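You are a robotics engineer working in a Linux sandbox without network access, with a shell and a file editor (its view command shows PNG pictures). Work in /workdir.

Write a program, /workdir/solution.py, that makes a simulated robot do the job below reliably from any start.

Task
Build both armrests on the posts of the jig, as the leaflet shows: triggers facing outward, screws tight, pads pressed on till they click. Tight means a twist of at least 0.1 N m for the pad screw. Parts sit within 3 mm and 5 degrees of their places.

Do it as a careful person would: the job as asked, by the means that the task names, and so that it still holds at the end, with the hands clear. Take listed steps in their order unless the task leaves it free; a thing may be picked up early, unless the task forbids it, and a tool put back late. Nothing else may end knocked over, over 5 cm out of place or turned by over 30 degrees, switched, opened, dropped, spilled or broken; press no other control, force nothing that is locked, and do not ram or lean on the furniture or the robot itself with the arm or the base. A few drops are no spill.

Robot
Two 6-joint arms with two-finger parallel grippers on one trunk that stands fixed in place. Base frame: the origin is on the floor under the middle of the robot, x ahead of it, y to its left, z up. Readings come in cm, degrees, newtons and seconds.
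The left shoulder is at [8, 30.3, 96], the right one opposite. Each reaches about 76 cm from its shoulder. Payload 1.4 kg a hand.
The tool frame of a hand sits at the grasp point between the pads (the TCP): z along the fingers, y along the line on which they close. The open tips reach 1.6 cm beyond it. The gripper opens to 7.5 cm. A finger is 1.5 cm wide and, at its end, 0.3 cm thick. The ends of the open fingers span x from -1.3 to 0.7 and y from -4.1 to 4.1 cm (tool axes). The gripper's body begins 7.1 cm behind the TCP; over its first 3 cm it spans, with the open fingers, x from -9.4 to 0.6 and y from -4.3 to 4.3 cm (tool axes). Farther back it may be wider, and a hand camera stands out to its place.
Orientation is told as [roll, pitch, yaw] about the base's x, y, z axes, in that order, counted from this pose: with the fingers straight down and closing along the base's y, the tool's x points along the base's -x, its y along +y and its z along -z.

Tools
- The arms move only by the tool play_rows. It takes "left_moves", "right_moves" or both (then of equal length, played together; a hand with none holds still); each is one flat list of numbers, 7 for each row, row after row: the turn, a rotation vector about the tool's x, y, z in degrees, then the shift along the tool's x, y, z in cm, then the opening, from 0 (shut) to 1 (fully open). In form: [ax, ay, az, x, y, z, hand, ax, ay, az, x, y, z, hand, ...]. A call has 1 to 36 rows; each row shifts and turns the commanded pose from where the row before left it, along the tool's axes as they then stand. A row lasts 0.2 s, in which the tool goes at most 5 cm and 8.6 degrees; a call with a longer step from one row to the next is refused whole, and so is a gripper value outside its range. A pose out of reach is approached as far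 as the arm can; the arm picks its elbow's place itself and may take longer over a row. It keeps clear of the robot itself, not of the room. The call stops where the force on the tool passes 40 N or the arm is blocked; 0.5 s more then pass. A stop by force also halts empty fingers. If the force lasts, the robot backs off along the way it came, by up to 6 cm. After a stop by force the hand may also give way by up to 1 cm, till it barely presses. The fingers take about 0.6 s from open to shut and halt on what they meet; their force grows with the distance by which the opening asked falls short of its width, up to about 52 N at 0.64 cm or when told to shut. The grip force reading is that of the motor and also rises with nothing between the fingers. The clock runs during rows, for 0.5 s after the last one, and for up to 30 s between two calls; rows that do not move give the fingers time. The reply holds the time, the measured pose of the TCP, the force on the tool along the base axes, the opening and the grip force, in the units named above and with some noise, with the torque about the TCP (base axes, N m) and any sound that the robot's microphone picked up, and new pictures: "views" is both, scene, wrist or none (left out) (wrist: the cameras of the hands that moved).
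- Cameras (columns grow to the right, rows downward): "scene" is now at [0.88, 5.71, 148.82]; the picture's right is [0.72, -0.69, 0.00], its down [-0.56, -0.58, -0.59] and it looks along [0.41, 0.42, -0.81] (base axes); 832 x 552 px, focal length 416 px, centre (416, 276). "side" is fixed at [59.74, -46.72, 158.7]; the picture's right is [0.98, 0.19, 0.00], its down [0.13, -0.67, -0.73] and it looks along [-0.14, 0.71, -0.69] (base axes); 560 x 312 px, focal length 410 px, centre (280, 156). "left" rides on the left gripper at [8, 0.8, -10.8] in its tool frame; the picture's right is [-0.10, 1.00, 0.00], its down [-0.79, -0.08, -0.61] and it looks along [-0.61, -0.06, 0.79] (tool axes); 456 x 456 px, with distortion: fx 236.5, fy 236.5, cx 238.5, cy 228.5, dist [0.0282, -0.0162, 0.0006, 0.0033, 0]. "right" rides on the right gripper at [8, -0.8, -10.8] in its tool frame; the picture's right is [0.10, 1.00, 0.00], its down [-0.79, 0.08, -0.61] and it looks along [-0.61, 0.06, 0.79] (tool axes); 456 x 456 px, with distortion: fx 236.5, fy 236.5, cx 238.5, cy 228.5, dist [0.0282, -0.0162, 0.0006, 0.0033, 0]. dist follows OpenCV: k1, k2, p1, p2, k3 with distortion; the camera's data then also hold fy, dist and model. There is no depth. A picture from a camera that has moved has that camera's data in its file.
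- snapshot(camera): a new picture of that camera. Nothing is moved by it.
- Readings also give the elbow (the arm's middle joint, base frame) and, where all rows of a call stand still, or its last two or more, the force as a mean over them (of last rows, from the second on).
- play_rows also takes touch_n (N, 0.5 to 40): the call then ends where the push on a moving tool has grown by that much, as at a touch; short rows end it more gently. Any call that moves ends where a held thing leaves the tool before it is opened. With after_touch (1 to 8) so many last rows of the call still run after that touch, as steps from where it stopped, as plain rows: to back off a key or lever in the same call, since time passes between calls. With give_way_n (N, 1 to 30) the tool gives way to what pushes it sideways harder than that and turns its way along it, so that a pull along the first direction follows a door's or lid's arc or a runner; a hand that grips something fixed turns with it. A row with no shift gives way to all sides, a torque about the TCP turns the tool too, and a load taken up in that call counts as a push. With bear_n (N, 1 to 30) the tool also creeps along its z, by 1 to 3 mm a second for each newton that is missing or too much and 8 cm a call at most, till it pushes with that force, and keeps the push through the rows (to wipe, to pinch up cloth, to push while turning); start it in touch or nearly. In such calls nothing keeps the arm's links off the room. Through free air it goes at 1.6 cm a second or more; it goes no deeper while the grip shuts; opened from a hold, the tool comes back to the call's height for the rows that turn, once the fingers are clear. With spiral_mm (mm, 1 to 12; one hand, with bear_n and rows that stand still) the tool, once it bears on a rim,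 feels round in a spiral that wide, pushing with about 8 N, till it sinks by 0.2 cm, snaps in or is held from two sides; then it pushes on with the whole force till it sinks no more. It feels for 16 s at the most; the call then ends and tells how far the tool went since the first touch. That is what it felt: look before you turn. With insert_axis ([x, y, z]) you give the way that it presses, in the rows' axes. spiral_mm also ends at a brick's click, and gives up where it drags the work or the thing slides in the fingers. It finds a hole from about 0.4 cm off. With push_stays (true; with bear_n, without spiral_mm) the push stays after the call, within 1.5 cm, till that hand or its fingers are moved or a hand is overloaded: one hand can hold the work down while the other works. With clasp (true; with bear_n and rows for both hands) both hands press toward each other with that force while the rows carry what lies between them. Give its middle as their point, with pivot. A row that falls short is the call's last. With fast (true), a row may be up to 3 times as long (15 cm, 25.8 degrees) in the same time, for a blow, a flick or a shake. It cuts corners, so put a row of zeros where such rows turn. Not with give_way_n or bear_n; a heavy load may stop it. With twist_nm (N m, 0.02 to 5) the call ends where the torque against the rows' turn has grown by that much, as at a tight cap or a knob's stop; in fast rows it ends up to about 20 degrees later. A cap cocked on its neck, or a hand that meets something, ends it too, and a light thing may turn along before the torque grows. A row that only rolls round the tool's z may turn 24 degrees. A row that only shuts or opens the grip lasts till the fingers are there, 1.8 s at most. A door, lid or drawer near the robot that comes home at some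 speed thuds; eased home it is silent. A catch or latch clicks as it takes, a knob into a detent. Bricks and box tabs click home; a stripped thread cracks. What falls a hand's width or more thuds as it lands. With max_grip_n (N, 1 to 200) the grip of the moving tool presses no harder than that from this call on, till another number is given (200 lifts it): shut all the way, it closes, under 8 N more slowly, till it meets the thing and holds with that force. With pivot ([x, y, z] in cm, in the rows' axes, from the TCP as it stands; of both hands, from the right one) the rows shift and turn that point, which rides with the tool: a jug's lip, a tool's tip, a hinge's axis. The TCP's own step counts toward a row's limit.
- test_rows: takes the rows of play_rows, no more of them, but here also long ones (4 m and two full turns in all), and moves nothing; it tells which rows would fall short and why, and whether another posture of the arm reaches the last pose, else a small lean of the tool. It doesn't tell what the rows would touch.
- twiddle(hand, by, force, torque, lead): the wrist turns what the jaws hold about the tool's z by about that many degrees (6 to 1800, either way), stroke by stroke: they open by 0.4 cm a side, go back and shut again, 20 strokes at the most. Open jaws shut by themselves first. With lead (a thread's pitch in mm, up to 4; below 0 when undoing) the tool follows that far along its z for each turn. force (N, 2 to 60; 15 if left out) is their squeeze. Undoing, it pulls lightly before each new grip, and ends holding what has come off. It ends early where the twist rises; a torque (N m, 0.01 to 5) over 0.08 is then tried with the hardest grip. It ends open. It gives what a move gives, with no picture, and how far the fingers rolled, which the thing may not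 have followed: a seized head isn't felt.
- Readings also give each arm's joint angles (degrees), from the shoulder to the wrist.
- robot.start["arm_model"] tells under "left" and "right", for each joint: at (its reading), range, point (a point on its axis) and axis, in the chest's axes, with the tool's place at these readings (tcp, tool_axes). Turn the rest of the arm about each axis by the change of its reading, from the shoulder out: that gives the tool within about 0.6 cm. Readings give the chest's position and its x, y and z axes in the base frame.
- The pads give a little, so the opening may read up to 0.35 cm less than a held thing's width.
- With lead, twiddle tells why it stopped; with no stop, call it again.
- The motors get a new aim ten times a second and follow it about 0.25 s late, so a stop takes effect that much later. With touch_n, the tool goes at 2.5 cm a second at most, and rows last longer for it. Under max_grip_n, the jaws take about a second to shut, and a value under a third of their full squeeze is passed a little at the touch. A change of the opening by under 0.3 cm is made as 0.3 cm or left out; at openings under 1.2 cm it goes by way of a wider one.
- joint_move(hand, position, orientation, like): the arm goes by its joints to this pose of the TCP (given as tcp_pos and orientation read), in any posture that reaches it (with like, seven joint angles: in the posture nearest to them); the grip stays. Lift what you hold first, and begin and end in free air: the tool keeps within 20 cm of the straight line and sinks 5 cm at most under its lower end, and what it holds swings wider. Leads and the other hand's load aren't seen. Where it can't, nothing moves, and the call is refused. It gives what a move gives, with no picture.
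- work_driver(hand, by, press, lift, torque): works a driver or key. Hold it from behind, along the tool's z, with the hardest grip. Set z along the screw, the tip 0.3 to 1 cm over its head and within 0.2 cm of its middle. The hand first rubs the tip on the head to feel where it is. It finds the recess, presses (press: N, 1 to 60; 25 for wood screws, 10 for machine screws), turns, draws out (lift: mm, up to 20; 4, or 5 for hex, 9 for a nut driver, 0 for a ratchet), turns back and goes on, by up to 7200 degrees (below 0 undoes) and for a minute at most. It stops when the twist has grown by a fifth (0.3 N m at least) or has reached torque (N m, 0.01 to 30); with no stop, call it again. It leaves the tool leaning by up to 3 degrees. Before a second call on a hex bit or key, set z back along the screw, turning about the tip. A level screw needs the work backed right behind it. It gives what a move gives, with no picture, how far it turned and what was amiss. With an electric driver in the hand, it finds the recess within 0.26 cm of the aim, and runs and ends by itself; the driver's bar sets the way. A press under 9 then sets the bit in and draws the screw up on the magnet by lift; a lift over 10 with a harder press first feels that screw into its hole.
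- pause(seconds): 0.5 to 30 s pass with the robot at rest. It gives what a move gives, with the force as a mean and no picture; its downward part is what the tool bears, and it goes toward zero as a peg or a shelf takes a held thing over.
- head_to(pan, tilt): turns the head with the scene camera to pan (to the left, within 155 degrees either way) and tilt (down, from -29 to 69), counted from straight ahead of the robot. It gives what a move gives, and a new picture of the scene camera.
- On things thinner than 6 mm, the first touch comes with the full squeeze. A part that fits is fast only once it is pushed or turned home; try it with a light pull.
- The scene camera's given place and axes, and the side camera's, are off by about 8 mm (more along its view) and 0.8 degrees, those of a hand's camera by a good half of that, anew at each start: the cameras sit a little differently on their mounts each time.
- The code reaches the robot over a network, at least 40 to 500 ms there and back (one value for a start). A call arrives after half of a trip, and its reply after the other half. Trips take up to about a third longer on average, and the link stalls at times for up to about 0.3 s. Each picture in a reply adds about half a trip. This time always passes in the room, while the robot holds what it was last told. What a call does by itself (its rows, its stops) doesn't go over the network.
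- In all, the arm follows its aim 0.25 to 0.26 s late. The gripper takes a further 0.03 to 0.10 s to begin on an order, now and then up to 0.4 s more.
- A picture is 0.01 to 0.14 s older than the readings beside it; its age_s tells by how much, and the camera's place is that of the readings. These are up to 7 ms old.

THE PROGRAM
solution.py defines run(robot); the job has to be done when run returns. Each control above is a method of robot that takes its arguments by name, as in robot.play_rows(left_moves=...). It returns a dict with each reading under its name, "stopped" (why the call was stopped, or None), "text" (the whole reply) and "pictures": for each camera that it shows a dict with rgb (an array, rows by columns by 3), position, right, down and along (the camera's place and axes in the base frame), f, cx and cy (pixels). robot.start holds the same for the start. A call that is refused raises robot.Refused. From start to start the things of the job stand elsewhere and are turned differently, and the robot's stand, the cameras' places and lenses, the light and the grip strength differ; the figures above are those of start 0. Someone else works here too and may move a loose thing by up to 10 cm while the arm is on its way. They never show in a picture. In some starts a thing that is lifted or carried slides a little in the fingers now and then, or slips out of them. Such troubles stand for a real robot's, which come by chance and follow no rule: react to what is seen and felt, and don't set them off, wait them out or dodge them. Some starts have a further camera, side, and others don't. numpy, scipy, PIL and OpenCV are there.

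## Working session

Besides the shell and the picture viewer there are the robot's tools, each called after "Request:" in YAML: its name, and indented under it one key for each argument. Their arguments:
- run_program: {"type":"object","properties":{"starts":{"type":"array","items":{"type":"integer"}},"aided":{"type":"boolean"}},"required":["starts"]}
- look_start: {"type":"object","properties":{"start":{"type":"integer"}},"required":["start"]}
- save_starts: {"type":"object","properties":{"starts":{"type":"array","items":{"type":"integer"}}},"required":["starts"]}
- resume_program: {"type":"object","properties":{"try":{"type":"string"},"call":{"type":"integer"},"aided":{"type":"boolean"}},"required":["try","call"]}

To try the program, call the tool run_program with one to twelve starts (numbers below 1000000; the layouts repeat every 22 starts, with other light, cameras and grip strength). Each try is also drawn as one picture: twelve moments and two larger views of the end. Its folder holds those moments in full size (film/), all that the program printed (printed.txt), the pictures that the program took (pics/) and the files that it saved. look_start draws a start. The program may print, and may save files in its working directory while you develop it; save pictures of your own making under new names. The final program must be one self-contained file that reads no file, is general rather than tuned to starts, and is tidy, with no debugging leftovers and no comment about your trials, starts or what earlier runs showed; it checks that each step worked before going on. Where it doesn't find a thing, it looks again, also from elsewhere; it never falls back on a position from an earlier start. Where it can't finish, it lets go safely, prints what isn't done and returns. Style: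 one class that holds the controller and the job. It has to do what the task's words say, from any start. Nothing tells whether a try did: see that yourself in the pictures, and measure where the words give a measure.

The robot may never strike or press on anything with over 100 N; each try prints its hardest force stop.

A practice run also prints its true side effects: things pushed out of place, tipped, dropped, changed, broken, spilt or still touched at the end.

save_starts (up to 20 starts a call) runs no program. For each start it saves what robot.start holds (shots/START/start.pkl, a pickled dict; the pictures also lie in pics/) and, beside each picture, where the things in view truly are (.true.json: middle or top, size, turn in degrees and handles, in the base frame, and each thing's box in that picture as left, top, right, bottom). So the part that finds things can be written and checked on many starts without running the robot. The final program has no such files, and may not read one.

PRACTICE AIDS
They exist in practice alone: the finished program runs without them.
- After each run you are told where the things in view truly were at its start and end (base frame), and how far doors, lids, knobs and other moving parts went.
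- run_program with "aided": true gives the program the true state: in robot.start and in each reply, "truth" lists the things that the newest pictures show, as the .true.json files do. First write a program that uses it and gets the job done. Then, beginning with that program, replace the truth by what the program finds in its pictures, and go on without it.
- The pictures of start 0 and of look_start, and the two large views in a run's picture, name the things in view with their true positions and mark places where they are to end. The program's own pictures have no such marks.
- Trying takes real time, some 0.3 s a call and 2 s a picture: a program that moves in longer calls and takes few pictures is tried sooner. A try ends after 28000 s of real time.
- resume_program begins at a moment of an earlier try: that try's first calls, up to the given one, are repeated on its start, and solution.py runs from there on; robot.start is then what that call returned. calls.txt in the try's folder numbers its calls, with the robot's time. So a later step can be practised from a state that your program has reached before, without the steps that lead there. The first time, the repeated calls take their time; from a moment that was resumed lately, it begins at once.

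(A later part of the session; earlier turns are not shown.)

View /workdir/v/a.png

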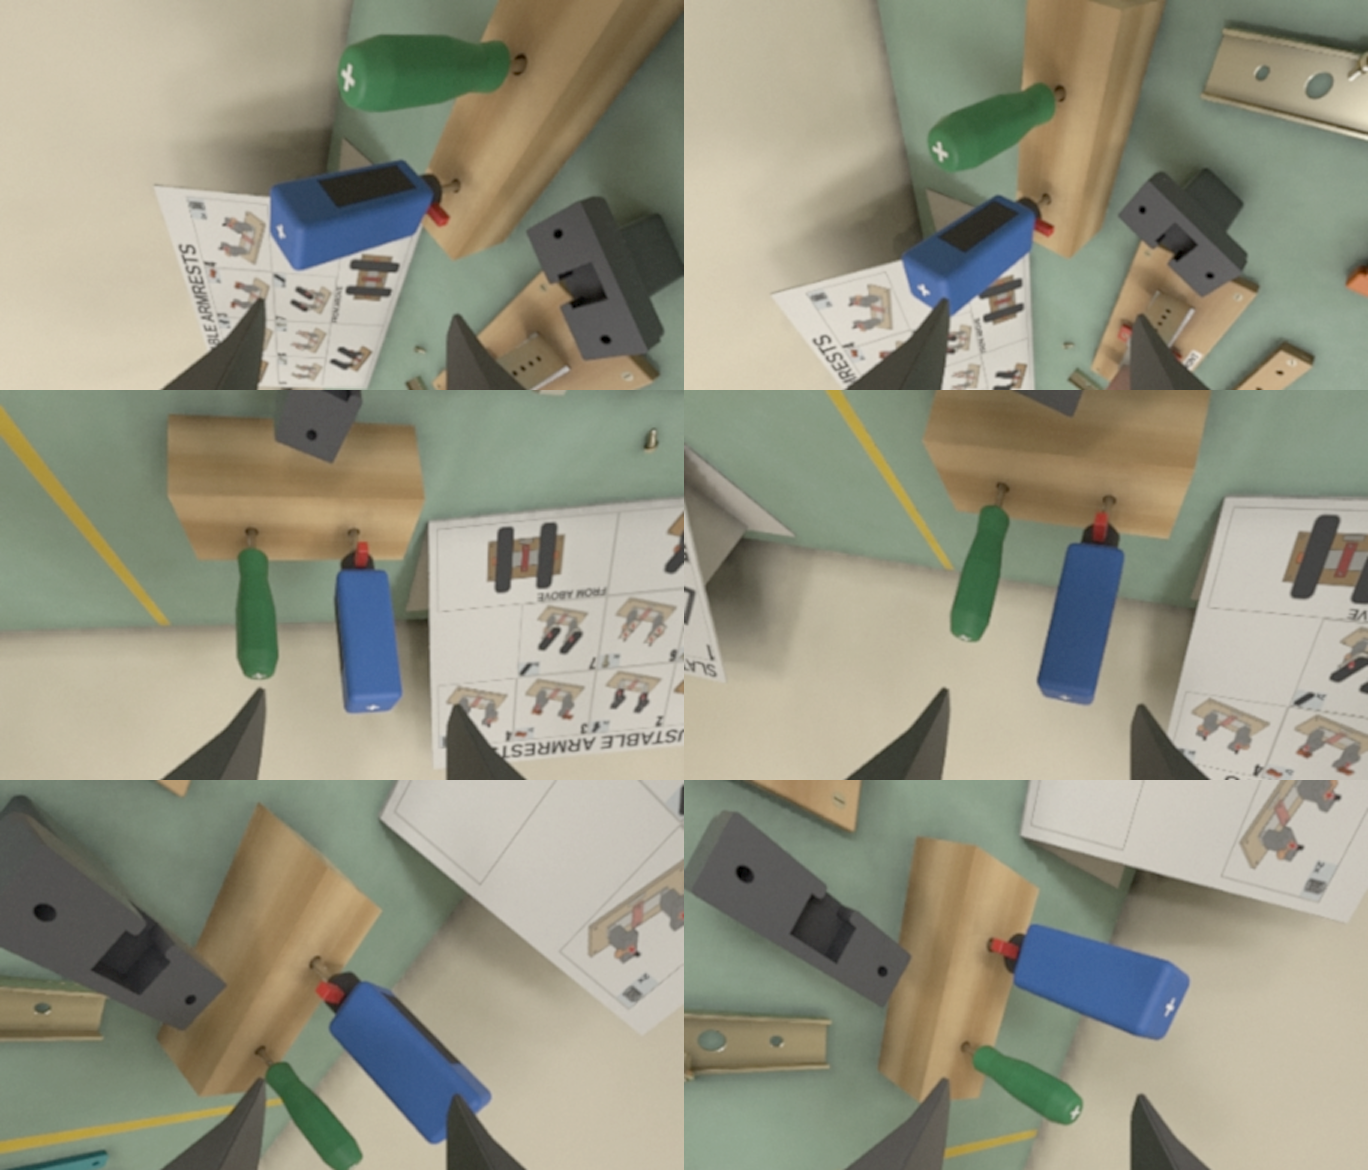

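```bash
cd /workdir/src && cat > b_shapes.py <<'E'

# ---------------------------------------------------------------- what the arms must keep clear of

# Boxes (x0, x1, y0, y1, z0, z1) in the frame of each kind of thing.
BOXES = {
    'jig': [(-6, 6, -12.5, 12.5, 0, 1.2), (-4, 4, -1.2, 1.2, 0, 2.5), (-2.2, 2.2, -7.9, 7.9, 0, 1.7),
            (-1.8, 1.8, 6.1, 7.9, 0, 9.2), (-1.8, 1.8, -7.9, -6.1, 0, 9.2), (-14, -11, -8, 8, 0, 1.3)],
    'column': [(-1.6, 1.6, -2.5, 2.5, 0, 6), (-1.9, 1.9, -4.8, 4.8, 6, 8.4)],
    'trigger': [(-2.45, 2.45, -1.2, 1.2, 0, 1.55)],
    'spring': [(-0.55, 0.55, -0.55, 0.55, 0, 1.9)],
    'plate': [(-2, 2, -7, 7, 0, 1.1)],
    'screw': [(-0.5, 0.5, -0.5, 0.5, 0, 0.4), (-0.27, 0.27, -0.27, 0.27, -1.4, 0)],
    'pad': [(-2.8, 2.8, -10, 10, 0, 2.8)],
    'driver': [(-2.1, 2.1, -2.1, 2.1, 9.5, 20.8), (-2.4, 1.4, -1.4, 1.4, 7.4, 9.5), (-0.3, 0.3, -0.3, 0.3, 0, 7.4)],
    'holder': [(-3, 3, -13.5, 5, 0, 7.5), (-1.7, 1.7, -10.2, -6.8, 7.5, 19.8)],
    'block': [(-1, 1, -1, 1, -1, 1)],
}


def box_beads(boxes, spacing=1.2):
    points = []
    for box in np.reshape(boxes, (-1, 3, 2)):
        axes = [np.linspace(a, b, int(2 + (b - a) / spacing)) for a, b in box]
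        grid = np.array(list(itertools.product(*axes)))
        points.append(grid[((grid == box[:, 0]) | (grid == box[:, 1])).sum(1) >= 2])
    points = np.vstack(points)
    return np.c_[points, np.zeros(len(points))]


class Trouble(Exception):
    """A step did not work."""

E
cat > c_motion.py <<'E'

class ArmrestBuilder:
    def __init__(self, robot):
        self.robot = robot
        self.random = np.random.default_rng(0)
        self.reply = robot.start
        self.things = []
        self.arms = {name: Record(name=name, side=side, offset=np.zeros(6), backlash=np.array([0.2, 0, 0, 0, 0, 0]),
                                  slack=np.zeros(6), play=FRICTION_PLAY.copy(), read=None, held=None, grip=None,
                                  opening=robot.start[name + '_opening'])
                     for name, side in SIDES.items()}
        self.take_readings(robot.start)
        for arm in self.arms.values():
            arm.aim = arm.read.copy()

    # ------------------------------------------------------------ readings

    def call(self, control, **arguments):
        reply = getattr(self.robot, control)(**arguments)
        if 'left_tcp_pos' in reply:
            self.take_readings(reply)
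        return reply

    def take_readings(self, reply):
        self.reply = reply
        for arm in self.arms.values():
            roll, pitch, yaw = reply[arm.name + '_orientation']
            arm.read_pose = shift(*reply[arm.name + '_tcp_pos']) @ rot(Z, yaw) @ rot(Y, pitch) @ rot(X, roll) @ FINGERS_DOWN
            coarse = np.delete(reply[arm.name + '_joint angles'], 2)
            fine = inverse(arm.side, arm.read_pose)
            read = fine if (abs(fine - coarse) < 1).all() else coarse
            if arm.read is not None:
                arm.slack = np.clip(arm.slack - (read - arm.read), -arm.backlash, arm.backlash)
            arm.read = read
            arm.width = reply[arm.name + '_opening']
            if arm.held:
                arm.held.pose = self.tool(arm) @ arm.grip

    def joints(self, arm):
        return arm.read + arm.offset + arm.slack

    def tool(self, arm):
        return forward(arm.side, self.joints(arm))

    def other(self, arm):
        return self.arms['right' if arm.name == 'left' else 'left']

    # ------------------------------------------------------------ collisions

    def obstacles(self, ignore=()):
        frames, halves = [], []
        for thing in self.things:
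            if not any(thing is t for t in ignore):
                for box in np.reshape(getattr(thing, 'boxes', None) or BOXES[thing.kind], (-1, 3, 2)):
                    frames.append(inv(thing.pose @ shift(*box.mean(1))))
                    halves.append((box[:, 1] - box[:, 0]) / 2)
        return frames, halves

    def body(self, arm, q, opening):
        """Spheres on the hand, and spheres on the links of the arm."""
        poses = link_poses(arm.side, q)
        links = np.concatenate([place_beads(pose, spheres) for pose, spheres in zip(poses, ARM)], -2)
        return place_beads(poses[3], hand_beads(opening)), links

    def clearance(self, arm, q, opening=None, ignore=(), table=True, load=True, partner=True):
        """Gap between the arm at joint angles q (..., 6) and everything else."""
        hand, links = self.body(arm, q, arm.width if opening is None else opening)
        if arm.held and load:
            hand = np.concatenate([hand, place_beads(forward(arm.side, q) @ arm.grip, box_beads(BOXES[arm.held.kind]))], -2)
        spheres = np.concatenate([hand, links], -2)
        gap = box_gap(spheres, *self.obstacles([arm.held, *ignore]))
        bulky = spheres if table else spheres[..., 2 * len(FINGER):2 * len(FINGER) + len(PALM), :]
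        gap = np.minimum(gap, (bulky[..., 2] - bulky[..., 3]).min(-1) - TABLE)
        gap = np.minimum(gap, box_gap(hand, [shift(4, 0, -60)], [np.array([18, 38, 41])]))
        if partner:
            theirs = self.outline(self.other(arm), self.joints(self.other(arm)))
            ours = self.outline(arm, q)[..., None, :]
            gap = np.minimum(gap, (norm(ours[..., :3] - theirs[:, :3]) - ours[..., 3] - theirs[:, 3]).min((-1, -2)))
        return gap

    def outline(self, arm, q):
        """A few large spheres round a whole arm, to keep the two arms apart."""
        poses = link_poses(arm.side, q)
        hand = np.array([[0, 0, 0, 3], [-1.5, 0, -3.5, 4.5], [-2, 0, -7, 6], [-7, 0, -7, 6], [-4.4, 0, -13, 4.5],
                         [3, 0, -12, 2.5], [8.7, 0, -12, 3]])
        return np.concatenate([place_beads(pose, spheres) for pose, spheres in zip(poses, ARM + [hand])], -2)

    # ------------------------------------------------------------ moving

    def play(self, arm, aims, hold=0, **options):
        """Send commanded joint angles to the arm as rows; returns the last reply."""
        rows, last = [], arm.aim
        for aim in aims:
            for count in itertools.count(1):
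                poses = forward(arm.side, np.linspace(last, aim, count + 1))
                steps = np.array([to_step(step) for step in inv(poses[:-1]) @ poses[1:]])
                if norm(steps[:, :3]).max() < 4.8 and norm(steps[:, 3:]).max() < 8.4:
                    break
            rows += [[*step[3:], *step[:3]] for step in steps]
            last = aim
        rows += [[0] * 6] * hold
        for first in range(0, len(rows), 36):
            moves = [float(v) for row in rows[first:first + 36] for v in (*row, arm.opening / FULL_OPENING)]
            extra = {k: v for k, v in options.items() if k != 'views' or first + 36 >= len(rows)}
            reply = self.call('play_rows', **{arm.name + '_moves': moves}, **extra)
            if reply['stopped'] or 'out of reach' in reply['text']:
                arm.aim = arm.read.copy()
                reply['stopped'] = reply['stopped'] or 'out of reach'
                return reply
        arm.aim = np.array(last)
        return reply

    def drive(self, arm, path, learn=0.5, **options):
        """Move through true joint angles, leading each joint by its friction and backlash."""
        aims, last, way = [], self.joints(arm), np.zeros(6)
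        for q in path:
            moving = abs(q - last) > 0.03
            way, last = np.where(moving, np.sign(q - last), way), np.where(moving, q, last)
            aims.append(last - arm.offset + np.where(way == 0, -arm.slack, way * (arm.play + arm.backlash)))
        reply = self.play(arm, aims, **options)
        if not reply['stopped']:
            arm.aim += learn * abs(way) * (self.joints(arm) - last)
        return reply

    def line_joints(self, arm, goal, start=None, step=1.0):
        start = self.tool(arm) if start is None else start
        turn = to_step(inv(start) @ goal)
        count = int(1 + max(norm(turn[:3]) / step, norm(turn[3:]) / (3 * step)))
        return inverse(arm.side, np.array([start @ from_step(turn * k / count) for k in range(1, count + 1)]))

    def line(self, arm, goal, step=1.0, **options):
        path = self.line_joints(arm, goal, step=step)
        if joint_room(path).min() < -3:
            raise Trouble('a straight move is out of reach')
        return self.drive(arm, path, **options)

    def route(self, arm, goal):
        """Joint angles of a free way to goal, from two trees that grow toward each other."""
        start = self.joints(arm)
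        opening = max(arm.opening, arm.width)
        ends = self.clearance(arm, np.array([start, goal]), opening)

        def free(a, b):
            q = np.linspace(a, b, int(2 + abs(b - a) @ [0.8, 0.8, 0.6, 0.3, 0.25, 0.15] / 1.5))
            tips = forward(arm.side, np.vstack([q, start, goal]))[:, :3, 3]
            need = np.minimum(ends[0] - 0.1 + 0.25 * norm(tips[:-2] - tips[-2]), ends[1] - 0.1 + 0.25 * norm(tips[:-2] - tips[-1]))
            return (self.clearance(arm, q, opening) >= np.minimum(need, 2.5)).all()

        def raised(q):
            for rise in ([0, -6, -2, 4, 0, 0], [0, -12, 2, 6, 0, 0], [0, -22, 10, 10, 0, 0]):
                yield np.clip(q + rise, LIMITS[:, 0], LIMITS[:, 1])

        if free(start, goal):
            return [goal]
        for a, b in zip(raised(start), raised(goal)):
            if free(start, a) and free(a, b) and free(b, goal):
                return [a, b, goal]
        trees = [[[start]], [[goal]]]
        for attempt in range(600):
            near, far = trees[attempt % 2], trees[1 - attempt % 2]
            wish = start + (goal - start) * self.random.random() + self.random.normal([0, -10, 0, 0, 0, 0], [15, 20, 20, 25, 20, 30])
            branch = min(near, key=lambda way: norm(way[-1] - wish))
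            node = branch[-1] + (wish - branch[-1]) * min(1, self.random.uniform(8, 45) / norm(wish - branch[-1]))
            if joint_room(node) > 0 and free(branch[-1], node):
                near.append(branch + [node])
                facing = min(far, key=lambda way: norm(way[-1] - node))
                if free(node, facing[-1]):
                    way = (near[-1] + facing[::-1])[::-1 if attempt % 2 else 1]
                    k = 0
                    while k < len(way) - 2:
                        if free(way[k], way[k + 2]):
                            del way[k + 1]
                        else:
                            k += 1
                    return way[1:]
        raise Trouble('no free way for the %s arm' % arm.name)

    def travel(self, arm, goal, **options):
        """Go through free air to joint angles or to a tool pose."""
        goal = inverse(arm.side, goal) if goal.ndim == 2 else goal
        if joint_room(goal) < -3:
            raise Trouble('a pose is out of reach')
        way = self.route(arm, goal)
        before = way[-2] if len(way) > 1 else self.joints(arm)
        ease = goal + (before - goal) * min(1, 2 / (norm(before - goal) + 1e-6))
        reply = self.drive(arm, way[:-1] + [ease, goal], learn=1, **{'hold': 1, **options})
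        if reply['stopped']:
            raise Trouble('the %s arm was stopped: %s' % (arm.name, reply['stopped']))
        return reply

    def settle(self, arm, goal, point=(0, 0, 1), tolerance=(0.04, 0.04, 0.08, 0.6, 0.6, 0.6), tries=6, learn=0.5):
        """Bring a point of the tool to where the goal pose has it, with the wrist joints where they suffice."""
        tolerance = np.array(tolerance)

        def error(q):
            pose = forward(arm.side, q)
            turn = Rotation.from_matrix(goal[:3, :3] @ pose[:3, :3].T).as_rotvec(degrees=True)
            return np.r_[apply(goal, point) - apply(pose, point), turn] / tolerance

        for _ in range(tries):
            q = self.joints(arm)
            miss = error(q)
            if abs(miss).max() < 1:
                return True
            slope = np.array([(miss - error(q + 0.01 * e)) / 0.01 for e in np.eye(6)]).T
            best = None
            for used in itertools.product((False, True), repeat=6):
                change, part = np.zeros(6), slope[:, used]
                change[list(used)] = np.linalg.lstsq(part, miss, rcond=None)[0]
                cost = ((miss - slope @ change) ** 2).sum() + ((0.1 * part) ** 2).sum()
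                if any(used) and (best is None or cost < best[0]):
                    best = cost, change
            self.drive(arm, [q + best[1]], learn=learn)
        return abs(error(self.joints(arm))).max() < 1

    def jaws(self, arm, opening, force=200, **options):
        """Open or shut the fingers with the joints at rest."""
        arm.opening = float(np.clip(opening, 0, FULL_OPENING))
        return self.play(arm, [arm.aim], hold=2, max_grip_n=force, **options)

E
cd /workdir; cat > devb.py <<'E'
import pickle,sys,glob,os,traceback
SRC=''.join(open(f).read() for f in sorted(glob.glob('/workdir/src/*.py')))
exec(compile(SRC,'SRC','exec'))
np.set_printoptions(precision=2,suppress=True,linewidth=200)
KIND={'arm column':'column','height trigger':'trigger','trigger spring':'spring','pad plate':'plate','pad screw':'screw','arm pad':'pad','electric cross screwdriver':'driver'}
class Dev(ArmrestBuilder):
    def __init__(s,robot):
        s.log=[('start',{},dict(robot.start),{})];s.n=0
        super().__init__(robot)
    def call(s,control,**k):
        d=super().call(control,**k);s.n+=1
        s.log.append((control,k,dict(d),{h:dict(q=s.joints(a),aim=a.aim.copy(),read=a.read.copy()) for h,a in s.arms.items()}))
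        extra=[l for l in d['text'].split('\n') if 'sound' in l.lower() or 'click' in l.lower()]
        if d.get('stopped') or extra: print('   call',s.n,'stopped',d.get('stopped'),extra)
        return d
    def save(s): pickle.dump(s.log,open('log.pkl','wb'))
    def truth(s,kind,near,cam='scene'):
        d=s.call('snapshot',camera=cam)
        T=[t for t in d['truth'] if KIND.get(t['name'])==kind]
        T=[t for t in T if norm(np.array(t['centre'][:2])-near[:2])<6]
        return min(T,key=lambda t:norm(np.array(t['centre'][:2])-near[:2])) if T else None
    def tell(s,tag,kind,near,cam):
        t=s.truth(kind,np.array(near),cam);print(s.n,tag,t and (t['centre'],t['yaw'],t['tilt']));return t
E
cat > x1.py <<'E'
from devb import *
def setup(robot):
    D=Dev(robot);L,R=D.arms['left'],D.arms['right']
    L.offset=np.array([.62,0,.54,-.8,.3,-.47]);R.offset=np.array([-1.23,.39,.35,1.19,-.54,-.97])
    add=lambda k,p:D.things.append(Record(kind=k,pose=p)) or D.things[-1]
    D.jig=add('jig',flat(55.7,1.3,-.8));add('holder',flat(70,-13.8,0));D.driver=add('driver',flat(70,-13.8,0,75.8))
    D.things.append(Record(kind='block',pose=flat(83.1,18,-82+90),boxes=[(-6,6,-21,21,0,27)]))
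    D.P={}
    for n,(k,x,y,a) in dict(c1=('column',54.2,31.7,-125),t1=('trigger',42.3,20,-30),s1=('spring',31.6,13.2,0),p1=('plate',57.7,21.4,-102),c2=('column',57.4,-16.2,69),t2=('trigger',43.8,-16.8,89),s2=('spring',41.7,-26.1,0),p2=('plate',54.7,-25.4,-86),d1=('pad',55.8,49.9,-115),d2=('pad',40,-36.8,82)).items(): D.P[n]=add(k,flat(x,y,a))
    return D,L,R
def grasps(kind):
    T=range(-30,49,6)
    if kind=='column': return [(pinch(0,y,6.3,h,t),3.8) for y in(-2,2) for h in(90,-90) for t in T]
    if kind=='trigger': return [(pinch(0,0,.95,h,t),4.9) for h in(90,-90) for t in T]
    if kind=='spring': return [(pinch(0,0,1.1,h,t),1.2) for h in range(0,360,15) for t in T]
    if kind=='plate': return [(pinch(0,0,.2,h,t),4.0) for h in(90,-90) for t in T]
    if kind=='pad': return [(pinch(0,0,.8,h,t),5.6) for h in(90,-90) for t in T]
def plan(D,arm,th,seats,ignore=()):
    best=None
    for G,w in grasps(th.kind):
      for S in seats:
        P=np.array([shift(z=dz)@p@G for p,hs in((th.pose,(0,4)),(S,(0,8 if th.kind=='column' else 4))) for dz in hs]);q=inverse(arm.side,P)
        room=joint_room(q).min()
        if room<0: continue
        c=D.clearance(arm,q,min(w+1.6,7.5),[th,*ignore],table=False,partner=False).min()
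        sc=min(room,15)+5*min(c,1)-.1*np.degrees(np.arccos(-G[2,2]))
        if c>.2 and (best is None or sc>best[0]):best=(sc,G,w,S)
    assert best,'no plan';print(th.kind,'tilt',np.degrees(np.arccos(-best[1][2,2])).round());return best[1:]
def st(D,arm,goal,tag):
    e=to_step(inv(goal)@D.tool(arm));print(D.n,tag,'err',D.tool(arm)[:3,3]-goal[:3,3],e[3:],'w',arm.width,'F',D.reply[arm.name+'_wrist_force'])
def pick(D,arm,th,G,w,force=200):
    T=th.pose@G;D.jaws(arm,w+1.6);D.travel(arm,shift(z=4)@T);D.line(arm,shift(z=.6)@T);D.settle(arm,T,tolerance=(.05,.05,.06,.6,.6,.6));st(D,arm,T,'pick')
    D.jaws(arm,0,force);st(D,arm,T,'shut');arm.held,arm.grip=th,inv(D.tool(arm))@th.pose
    D.line(arm,shift(z=4)@T,views='wrist')
def fix(D,arm,th,zc,cam=None):
    t=D.tell('held',th.kind,th.pose[:3,3],cam or arm.name);d=np.array(t['centre'])-apply(th.pose,[0,0,zc]);dy=(t['yaw']-yaw_of(th.pose)+90)%180-90
    print('   off',d,round(dy,1));
    if th.kind in('spring','screw'):dy=0
    th.pose=shift(*d)@th.pose@rot(Z,dy);arm.grip=inv(D.tool(arm))@th.pose
def put(D,arm,th,S,zc,up,rim,w,press=.6):
    goal=lambda z:shift(z=z)@S@inv(arm.grip)
    D.travel(arm,goal(up));D.line(arm,goal(rim+.6));fix(D,arm,th,zc)
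    D.settle(arm,goal(rim+.3),point=arm.grip[:3,3]);st(D,arm,goal(rim+.3),'hover');fix(D,arm,th,zc)
    D.line(arm,goal(-press),step=.3,learn=0,views='wrist');st(D,arm,goal(0),'down');D.tell('down',th.kind,S[:3,3],arm.name)
def release(D,arm,th,S,w):
    arm.held=None;arm.aim=arm.read.copy() if 0 else arm.aim;D.drive(arm,[D.joints(arm)],learn=0);D.jaws(arm,w+1.2);th.pose=S
    D.line(arm,shift(z=4)@D.tool(arm),views='wrist');D.tell('left',th.kind,S[:3,3],arm.name)
def run(robot):
    D,L,R=setup(robot)
    try:
        D.travel(R,flat(25,-48,0,0)@pinch(0,0,98,-40,0))
        c=D.P['c1'];S=D.jig.pose@flat(0,7,90,3.2)
        G,w,S=plan(D,L,c,[S]);pick(D,L,c,G,w);fix(D,L,c,4.2);put(D,L,c,S,4.2,8,6,w,press=1.5);release(D,L,c,S,w)
    finally: D.save()
E
cat > solution.py <<'E'
import sys;sys.path.insert(0,'/workdir')
from x1 import run
E
```

```text
(no output)
```

Request:
run_program:
  starts: [14]
  aided: true

```text
start 14: the program crashed; ended at 2 s after 1 calls; force stops 0; side effects: none; picture: runs/012_start14/film.png
truly, at the start (base frame, cm): arm column middle [54.2, 31.7, 78.2], turned -125.0 degrees; height trigger middle [42.3, 20.0, 74.8], turned -30.0 degrees; trigger spring middle [31.6, 13.2, 74.9], turned 105.0 degrees; pad plate middle [57.7, 21.4, 74.5], turned -102.0 degrees; arm column middle [57.4, -16.2, 78.2], turned 69.0 degrees; height trigger middle [43.8, -16.8, 74.8], turned 89.0 degrees; trigger spring middle [41.7, -26.1, 74.9], turned -49.0 degrees; pad plate middle [54.7, -25.4, 74.5], turned -86.0 degrees; pad screw middle [66.5, 13.4, 74.4], turned -91.0 degrees; pad screw middle [43.6, 14.0, 74.4], turned 78.0 degrees; arm pad middle [55.8, 49.9, 75.4], turned -115.0 degrees; pad screw middle [38.6,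 -12.0, 74.4], turned -152.0 degrees; arm pad middle [40.0, -36.8, 75.4], turned 82.0 degrees; short gas lift middle [36.6, 76.5, 84.1], turned -90.0 degrees; edge strip middle [54.1, -44.0, 74.4], turned -90.0 degrees; back slat middle [55.6, -49.0, 75.4], turned 0.0 degrees
truly, at the end (base frame, cm): arm column middle [54.2, 31.7, 78.2], turned -125.0 degrees; height trigger middle [42.3, 20.0, 74.8], turned -30.0 degrees; trigger spring middle [31.6, 13.2, 74.9], turned 105.0 degrees; pad plate middle [57.7, 21.4, 74.5], turned -102.0 degrees; arm column middle [57.4, -16.2, 78.2], turned 69.0 degrees; height trigger middle [43.8, -16.8, 74.8], turned 89.0 degrees; trigger spring middle [41.7, -26.1, 74.9], turned -49.0 degrees; pad plate middle [54.7, -25.4, 74.5], turned -86.0 degrees; pad screw middle [43.6, 14.0, 74.4], turned 78.0 degrees; arm pad middle [55.8, 49.9, 75.4], turned -115.0 degrees; pad screw middle [53.2, -26.9, 75.1], turned 69.0 degrees; arm pad middle [40.0, -36.8, 75.4], turned 82.0 degrees; short gas lift middle [36.6, 76.5, 84.1], turned -90.0 degrees; edge strip middle [54.1, -44.0, 74.4], turned -90.0 degrees; back slat middle [55.6, -49.0, 75.4], turned 0.0 degrees; back slat middle [55.6, -54.0, 75.4], turned 0.0 degrees
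Traceback (most recent call last):
  File "/workdir/x1.py", line 53, in run
    G,w,S=plan(D,L,c,[S]);pick(D,L,c,G,w);fix(D,L,c,4.2);put(D,L,c,S,4.2,8,6,w,press=1.5);release(D,L,c,S,w)
          ~~~~^^^^^^^^^^^
  File "/workdir/x1.py", line 28, in plan
    assert best,'no plan';print(th.kind,'tilt',np.degrees(np.arccos(-best[1][2,2])).round());return best[1:]
           ^^^^
AssertionError: no plan
```

```bash
cd /workdir/src && cat >> b_shapes.py <<'E'

SCREW_LYING = shift(z=0.53) @ rot(Y, 78)


def grasp_set(kind):
    """Tool poses in the frame of a thing, with the width that the fingers meet and a cost for each."""
    tilts = np.arange(-32, 51, 4.0)
    if kind == 'column':
        found = [(pinch(0, y, 6.3, heading, tilt), 3.8, 0.2 * (y * heading > 0))
                 for y in (-2, 2) for heading in (90, -90) for tilt in tilts]
    elif kind == 'trigger':
        found = [(pinch(0, 0, 0.95, heading, tilt), 4.9, 0) for heading in (90, -90) for tilt in tilts]
    elif kind == 'spring':
        found = [(pinch(0, 0, 1.1, heading, tilt), 1.2, 0) for heading in range(0, 360, 15) for tilt in tilts[::2]]
    elif kind == 'plate':
        found = [(pinch(0, y, 0.2, heading, tilt), 4.0, 0.3 * abs(y))
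                 for y in (-2, 0, 2) for heading in (90, -90) for tilt in tilts]
    elif kind == 'pad':
        found = [(pinch(0, y, 0.8, heading, tilt), 5.6, 0.3 * abs(y))
                 for y in (-3, 0, 3) for heading in (90, -90) for tilt in tilts]
    elif kind == 'screw':
        head = apply(SCREW_LYING, [0, 0, 0.15])[0]
        found = [(inv(SCREW_LYING) @ pinch(head, 0, 0.06, heading, tilt), 1.1, 0)
                 for heading in (0, 180) for tilt in np.arange(-34, 43, 2.0)]
    else:
        found = [(pinch(0, 0, low, 0, tilt), 4.2, 0.2 * (low - 10) + 0.03 * abs(tilt - 52))
                 for low in (10.5, 12.5) for tilt in np.arange(44, 77, 4.0)]
    poses, widths, costs = map(np.array, zip(*found))
    return Record(poses=poses, widths=widths, costs=costs)

E
cat > e_plan.py <<'E'
    # ------------------------------------------------------------ choosing grasps

    def grasp_costs(self, arm, thing, poses, grasps, rise):
        """The cost of each grasp (columns) with the thing at each pose (rows); infinite where it is impossible."""
        tools = poses[:, None] @ grasps.poses
        low, high = inverse(arm.side, tools), inverse(arm.side, shift(z=rise) @ tools)
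        room = np.minimum(joint_room(low), joint_room(high))
        costs = np.full(room.shape, np.inf)
        for width in set(grasps.widths):
            rows, columns = np.nonzero((room > 0) & (grasps.widths == width))
            for part in np.array_split(np.arange(len(rows)), 1 + len(rows) // 150) if len(rows) else ():
                at = rows[part], columns[part]
                gap = self.clearance(arm, low[at], width + 1.0, [thing], table=False, load=False, partner=False)
                tips = apply(tools[at], FINGER[:, :3])[..., 2].min(-1) - TABLE
                tilt = np.degrees(np.arccos(-tools[at][:, 2, 2]))
                cost = (0.08 * np.maximum(12 - room[at], 0) + 1.5 * np.maximum(0.9 - gap, 0)
                        + 0.02 * np.maximum(tilt - 25, 0) + 0.003 * abs(low[at][:, 5]))
                costs[at] = np.where((gap > 0.12) & (tips > 0.03), cost, np.inf)
        return costs

    def staging_poses(self, thing):
        """Poses on free parts of the table where a thing can be put down to be gripped anew."""
        rest = SCREW_LYING if thing.kind == 'screw' else np.eye(4)
        yaws = [0] if thing.kind == 'spring' else np.arange(0, 360, 15 if thing.kind == 'screw' else 30)
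        spheres, boxes = box_beads(BOXES[thing.kind]), self.obstacles([thing])
        spots = []
        for x, y in itertools.product(np.arange(-32, -4, 4), np.arange(-28, 29, 4)):
            spot = apply(self.jig.pose, [x, y, 0])
            poses = flat(spot[0], spot[1], np.array(yaws)) @ rest
            gaps = box_gap(place_beads(poses, spheres), *boxes)
            if spot[0] > 26 and gaps.max() > 2.5:
                spots.append((min(gaps.mean(), 5), spot, poses[gaps > 2.5]))
        chosen = []
        for gap, spot, poses in sorted(spots, key=lambda entry: -entry[0]):
            if all(norm(spot - taken) > 7 for taken, _ in chosen):
                chosen.append((spot, poses))
        return np.concatenate([poses for _, poses in chosen])

    def choose_move(self, thing, seats, rise, hands=tuple(SIDES)):
        """The first carry of the cheapest way to a seat: arm, grasp, width, where to, and if that is the seat."""
        grasps, arms = grasp_set(thing.kind), list(self.arms.values())

        def table(poses, lift):
            return np.hstack([self.grasp_costs(arm, thing, poses, grasps, lift) + grasps.costs / 2 for arm in arms])

        picks, puts = table(thing.pose[None], 4)[0], table(np.array(seats), rise)
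        puts[:, np.repeat([arm.name not in hands for arm in arms], len(grasps.poses))] = np.inf
        options, targets = picks + 2 * puts, list(seats)
        if options.min() > 4:
            stages = self.staging_poses(thing)
            staged = table(stages, 4)
            onward = (staged + 2 * puts.min(0)).min(1)
            onward = np.minimum(onward, 3 + (staged + (staged + onward[:, None]).min(0)).min(1))
            options = np.vstack([options, picks + staged + onward[:, None] + 3])
            targets += list(stages)
        target, column = np.unravel_index(options.argmin(), options.shape)
        if not np.isfinite(options.min()):
            raise Trouble('no grasp brings the %s to its place' % thing.kind)
        arm, k = divmod(column, len(grasps.poses))
        return Record(arm=arms[arm], grasp=grasps.poses[k], width=grasps.widths[k], target=targets[target],
                      final=target < len(seats), cost=options.min())

E
cd /workdir; python - <<'E'
s=open('x1.py').read()
a=s.index('def grasps(');b=s.index('def st(')
s=s[:a]+s[b:]
s=s[:s.index('def run(')]+'''
ZC=dict(column=4.2,trigger=.775,spring=.95,plate=.55,pad=1.4,screw=-.5)
def sync(D,th,cam):
    t=D.tell('sync',th.kind,th.pose[:3,3],cam)
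    if th.kind=='screw': th.pose=shift(*(np.array(t['centre'])-apply(th.pose,[0,0,-.5]))*[1,1,0])@th.pose
    else: th.pose=flat(*t['centre'][:2],t['yaw'])
def park(D,a): D.travel(a,flat(25,48*a.side,0,0)@pinch(0,0,98,40*a.side,0))
def bring(D,th,seats,rise,force=200,hands=('left','right')):
    while True:
        m=D.choose_move(th,seats,rise,hands);a=m.arm
        print(th.kind,a.name,'final',m.final,'cost',round(m.cost,1),'tilt',[np.degrees(np.arccos(-(p@m.grasp)[2,2])).round() for p in(th.pose,m.target)],m.target[:3,3],yaw_of(m.target).round())
        if abs(D.tool(D.other(a))[1,3])<40: park(D,D.other(a))
        pick(D,a,th,m.grasp,m.width,force);fix(D,a,th,ZC[th.kind])
        if m.final:return m
        g=m.target@inv(a.grip);D.travel(a,shift(z=4)@g);D.line(a,shift(z=.5)@g);D.settle(a,shift(z=-.0)@g,tries=3,learn=0);st(D,a,g,'staged');release(D,a,th,m.target,m.width);sync(D,th,a.name)
def run(robot):
    D,L,R=setup(robot)
    try:
        c=D.P['c1'];S=D.jig.pose@flat(0,7,90,3.2)
        m=bring(D,c,[S],8);put(D,m.arm,c,m.target,4.2,8,6,m.width,press=1.5);release(D,m.arm,c,S,m.width)
    finally: D.save()
'''
open('x1.py','w').write(s)
E
cat > off.py <<'E'
import pickle
class Fake:
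    def __init__(s,n): s.start=pickle.load(open(f'/workdir/shots/{n}/start.pkl','rb'))
E
python - <<'E'
import time
from x1 import *
from off import Fake
D,L,R=setup(Fake(14))
for n,S in(('c1',D.jig.pose@flat(0,7,90,3.2)),('c2',D.jig.pose@flat(0,-7,-90,3.2))):
    t=time.time();m=D.choose_move(D.P[n],[S],8);print(m.arm.name,m.final,m.cost,m.target[:3,3],time.time()-t)
E
```

```text
left False 3.800324461681258 [35.65 -2.42 74.  ] 2.1338610649108887
right False 3.8532258894490026 [ 35.53 -10.42  74.  ] 2.086897373199463
```

Request:
run_program:
  starts: [14]
  aided: true

```text
start 14: the program ran to its end; ended at 61 s after 45 calls; force stops 0; side effects: none; picture: runs/013_start14/film.png
truly, at the start (base frame, cm): arm column middle [54.2, 31.7, 78.2], turned -125.0 degrees; height trigger middle [42.3, 20.0, 74.8], turned -30.0 degrees; trigger spring middle [31.6, 13.2, 74.9], turned 105.0 degrees; pad plate middle [57.7, 21.4, 74.5], turned -102.0 degrees; arm column middle [57.4, -16.2, 78.2], turned 69.0 degrees; height trigger middle [43.8, -16.8, 74.8], turned 89.0 degrees; trigger spring middle [41.7, -26.1, 74.9], turned -49.0 degrees; pad plate middle [54.7, -25.4, 74.5], turned -86.0 degrees; pad screw middle [66.5, 13.4, 74.4], turned -91.0 degrees; pad screw middle [43.6, 14.0, 74.4], turned 78.0 degrees; arm pad middle [55.8, 49.9, 75.4], turned -115.0 degrees; pad screw middle [38.6, -12.0, 74.4], turned -152.0 degrees; arm pad middle [40.0, -36.8, 75.4], turned 82.0 degrees; short gas lift middle [36.6, 76.5, 84.1], turned -90.0 degrees; edge strip middle [54.1, -44.0, 74.4], turned -90.0 degrees; back slat middle [55.6, -49.0, 75.4], turned 0.0 degrees
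truly, at the end (base frame, cm): arm column middle [70.3, 5.0, 78.2], turned 121.0 degrees; height trigger middle [42.3, 20.0, 74.8], turned -30.0 degrees; trigger spring middle [31.6, 13.2, 74.9], turned 105.0 degrees; pad plate middle [57.7, 21.4, 74.5], turned -102.0 degrees; arm column middle [57.4, -16.2, 78.2], turned 69.0 degrees; height trigger middle [43.8, -16.8, 74.8], turned 89.0 degrees; trigger spring middle [41.7, -26.1, 74.9], turned -49.0 degrees; pad plate middle [54.7, -25.4, 74.5], turned -86.0 degrees; pad screw middle [66.5, 13.4, 74.4], turned -91.0 degrees; arm pad middle [55.8, 49.9, 75.4], turned -115.0 degrees; pad screw middle [38.6, -12.0, 74.4], turned -152.0 degrees; arm pad middle [40.0, -36.8, 75.4], turned 82.0 degrees; electric cross screwdriver middle [70.0, -13.8, 89.9], turned -90.0 degrees; way bar (green end pushed in: it drives in; red: o middle [69.5, -13.8, 84.8], slid to 0.5 (shut -0.5, open 0.5); electric cross screwdriver shaft middle [70.1, -13.8, 79.5], turned to 0.0 degrees (shut 0.0, open 360.0); leaflet middle [83.4, 18.1, 87.3], turned -82.0 degrees
truly, parts that move: way bar (green end pushed in: it drives in; red: o slides from -5 (shut) to 5 (open) mm: 5 at the start, 5 to 5 on the way, 5 at the end; electric cross screwdriver shaft turns from 0 (shut) to 360 (open) degrees: 0 at the start, 0 to 0 on the way, 0 at the end
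column left final False cost 3.8 tilt [np.float64(4.0), np.float64(4.0)] [35.65 -2.42 74.  ] 120.0
5 pick err [-0.01 -0.01  0.03] [-0.07 -0.24 -0.51] w 5.41 F [7.1, -0.2, -1.1]
6 shut err [-0.05 -0.02 -0.01] [ 0.03 -0.14 -0.54] w 3.76 F [-4.3, -1.1, -0.9]
8 held ([53.9, 31.9, 81.7], -125.0, 2)
   off [0.07 0.12 0.01] 0.3
13 staged err [ 0.11 -0.    0.27] [ 0.09 -0.32  0.01] w 3.76 F [-1.7, 3.2, 1.6]
17 left ([35.6, -1.7, 78.2], 120.0, 0)
18 sync ([35.6, -1.7, 78.2], 120.0, 0)
column left final True cost 0.4 tilt [np.float64(24.0), np.float64(24.0)] [55.8  8.3 77.2] 89.0
26 pick err [ 0.05 -0.02  0.03] [-0.32  0.08 -0.14] w 5.36 F [0.7, -0.6, 0.8]
27 shut err [ 0.1  -0.1   0.03] [-0.03  0.07  0.06] w 3.76 F [-0.9, 0.2, 1.7]
29 held ([35.0, -1.2, 81.8], 120.0, 1)
   off [-0.17 -0.08  0.  ] -0.2
32 held ([55.4, 8.5, 87.8], 89.0, 1)
   off [-0.27  0.21  0.08] -0.1
38 hover err [-0.   -0.05  0.05] [-0.39 -0.03  0.26] w 3.76 F [-6.2, 3.3, -2.2]
39 held ([55.8, 8.3, 87.9], 89.0, 0)
   off [0.   0.02 0.14] -0.1
40 down err [ 2.65 -0.93  5.95] [ 2.48 -9.39 -1.28] w 3.76 F [-2.6, 0.1, 19.6]
41 down ([58.8, 7.4, 87.9], 90.0, 5)
45 left None
```

```bash
cd /workdir; cat > lp.py <<'E'
import sys,pickle,cv2,numpy as np
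from vis0 import tile
# lp.py run cols scale x0 x1 y0 y1 idx...   pictures from the log
L=pickle.load(open(f'runs/{sys.argv[1]}/log.pkl','rb'));sc=float(sys.argv[3]);x0,x1,y0,y1=map(int,sys.argv[4:8]);ims=[];lab=[]
for a in sys.argv[8:]:
    i=int(a.rstrip('lrs'))
    for n,p in L[i][2].get('pictures',{}).items():
        if a[-1] in 'lrs' and n[0]!=a[-1]: continue
        ims.append((255*(cv2.resize(p['rgb'][y0:y1,x0:x1,::-1],None,fx=sc,fy=sc,interpolation=cv2.INTER_CUBIC)/255.)**.7).astype(np.uint8));lab.append(f'{i}{n[0]}')
tile(ims,int(sys.argv[2]),labels=lab)
E
python lp.py 013_start14 3 1.3 60 420 60 400 29 32 39 40 44
```

```text
(no output)
```

View /workdir/v/a.png

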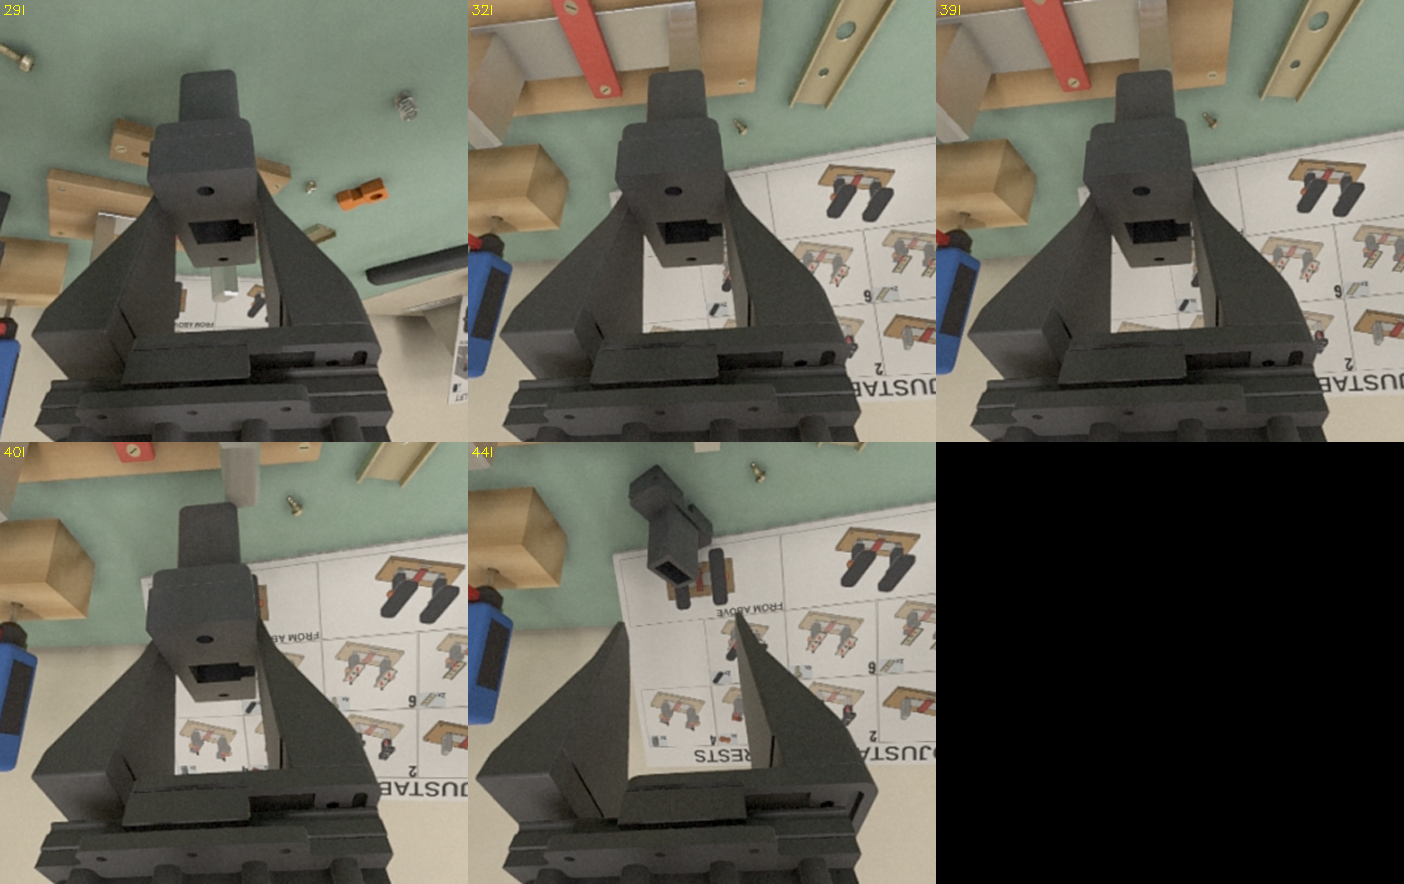

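```bash
cd /workdir; cat > t3.py <<'E'
from devb import *
L=pickle.load(open('runs/013_start14/log.pkl','rb'))
def jac(side,q):
    T=forward(side,q);J=[]
    for e in np.eye(6):
        U=forward(side,q+e*.01);J.append(np.r_[(U[:3,3]-T[:3,3])/100,Rotation.from_matrix(U[:3,:3]@T[:3,:3].T).as_rotvec()]/np.radians(.01))
    return np.array(J).T
for i in (37,38,40,41,42,43):
    c,k,d,s=L[i]
    if 'left_wrist_force' not in d: continue
    a=s['left'];tau=-jac(1,a['read']).T@np.r_[d['left_wrist_force'],d['left_moment']]
    print(i,tau,a['aim']-a['read'])
c,k,d,s=L[40];a=s['left'];aim=L[42][3]['left']['aim'];print('aim after',aim-a['read'])
E
python t3.py; cat > t4.py <<'E'
from ba2 import *
from ba1 import jig
g,V=pickle.load(open('ba1.pkl','rb'));print({k:round(float(x),2) for k,x in g.items()})
ims=[]
for v in sorted(V,key=lambda v:np.linalg.norm(v['c'].p-[0,7,9]))[:14]:
    c=v['c'];uv=c.proj([0,7,8.5])
    if 30<uv[0]<420 and 30<uv[1]<215: ims.append(view(c,jig(g),[0,7,8],50,4,.8));print(c.p)
tile(ims[:8],4)
E
python t4.py
```

```text
37 [ 0.55 -2.29 -3.13 -2.49 -0.06  0.24] [-0.09 -0.04  0.7  -0.51  0.    0.55]
38 [ 0.16 -1.38 -2.09 -1.75 -0.    0.19] [-0.05 -0.13  0.23 -0.53 -0.28 -0.66]
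40 [-0.47  9.82  5.62  0.69 -0.24  0.08] [  0.21   5.41 -12.26  17.58  -0.85   0.59]
42 [ 0.07 -2.07 -3.24 -2.44  0.03  0.13] [-0.75  6.61  4.77 -0.83 -2.19  0.78]
43 [ 0.15 -0.09 -0.02  0.03 -0.04  0.03] [-0.14  0.38  0.2  -0.39 -0.33  0.02]
aim after [-0.55  6.23  4.69 -0.57 -1.89  0.72]
{'bx': 6.03, 'by': 12.5, 'bz': 1.19, 'rx': 4.01, 'ry': 1.2, 'rz': 2.42, 'sx': 2.25, 'sy': 7.9, 'sz': 1.67, 'px': 1.79, 'p0': 6.1, 'p1': 7.91, 'pz': 9.26, 'tx': -12.5, 'tw': 1.53, 'ty': 8.04, 'tz': 1.3, 'hy': 1.8, 'hr': 0.28, 'lx0': -5.7, 'lx1': -4.41, 'ly': 2.3, 'hz0': 3.72, 'hz1': 8.14, 'cx': 4.82, 'cy': 11.32, 'cr': 0.39, 'rs': 3.11, 'ch': 0.18, 'ox': 0.0, 'oy': 0.0}
[-2.14  3.28 27.55]
[-4.95 13.5  26.84]
[-4.69 16.94 25.47]
[-6.69  3.08 27.96]
[-15.44   3.27  22.07]
[ 1.64 20.55 24.88]
[-10.31  14.84  25.47]
[-2.92  9.04 29.94]
[-9.58  8.76 28.04]
[-6.16  2.56 28.99]
[-13.21  11.08  25.71]
[-10.05   7.32  28.91]
[-3.25 -3.87 28.25]
[-5.94 -3.01 28.21]
```

View /workdir/v/a.png

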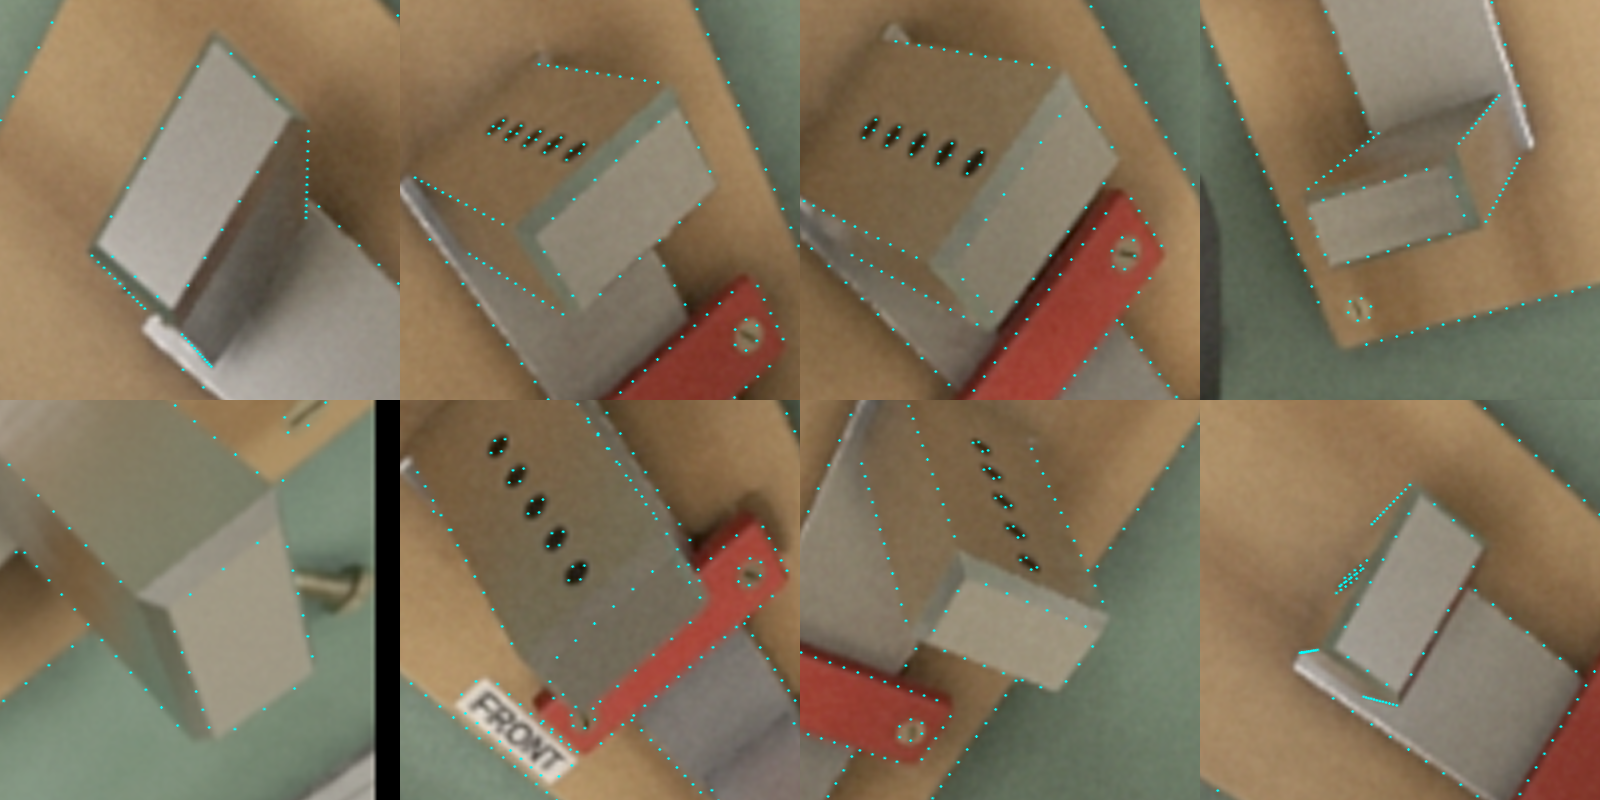

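```bash
cd /workdir; python -c "
from vis0 import *
L=loadlog('013_start14')
p=L[44][2]['pictures']['left']['rgb'];a=crop(p,(208,130),45,6,.5)
p=L[29][2]['pictures']['left']['rgb'];b=crop(p,(218,185),90,3,.5)
L=loadlog('008_start14');from ba2 import *
ims=[a,b]
for i,ctr,h in((28,[42.3,20,74.8],45),(34,[42.3,20,74.8],45),(43,[31.6,13.2,75],22.5),(55,[43.6,14,74.4],22.5),(97,[55.8,49.9,75.4],135),(103,[55.8,49.9,75.4],135)):
    c=calcam(L,i,'left');ims.append(crop(c.rgb,c.proj(ctr),h,270/h,.6))
ims=[cv2.resize(i,(400,400),interpolation=cv2.INTER_AREA) for i in ims]
tile(ims,4)"
```

```text
(no output)
```

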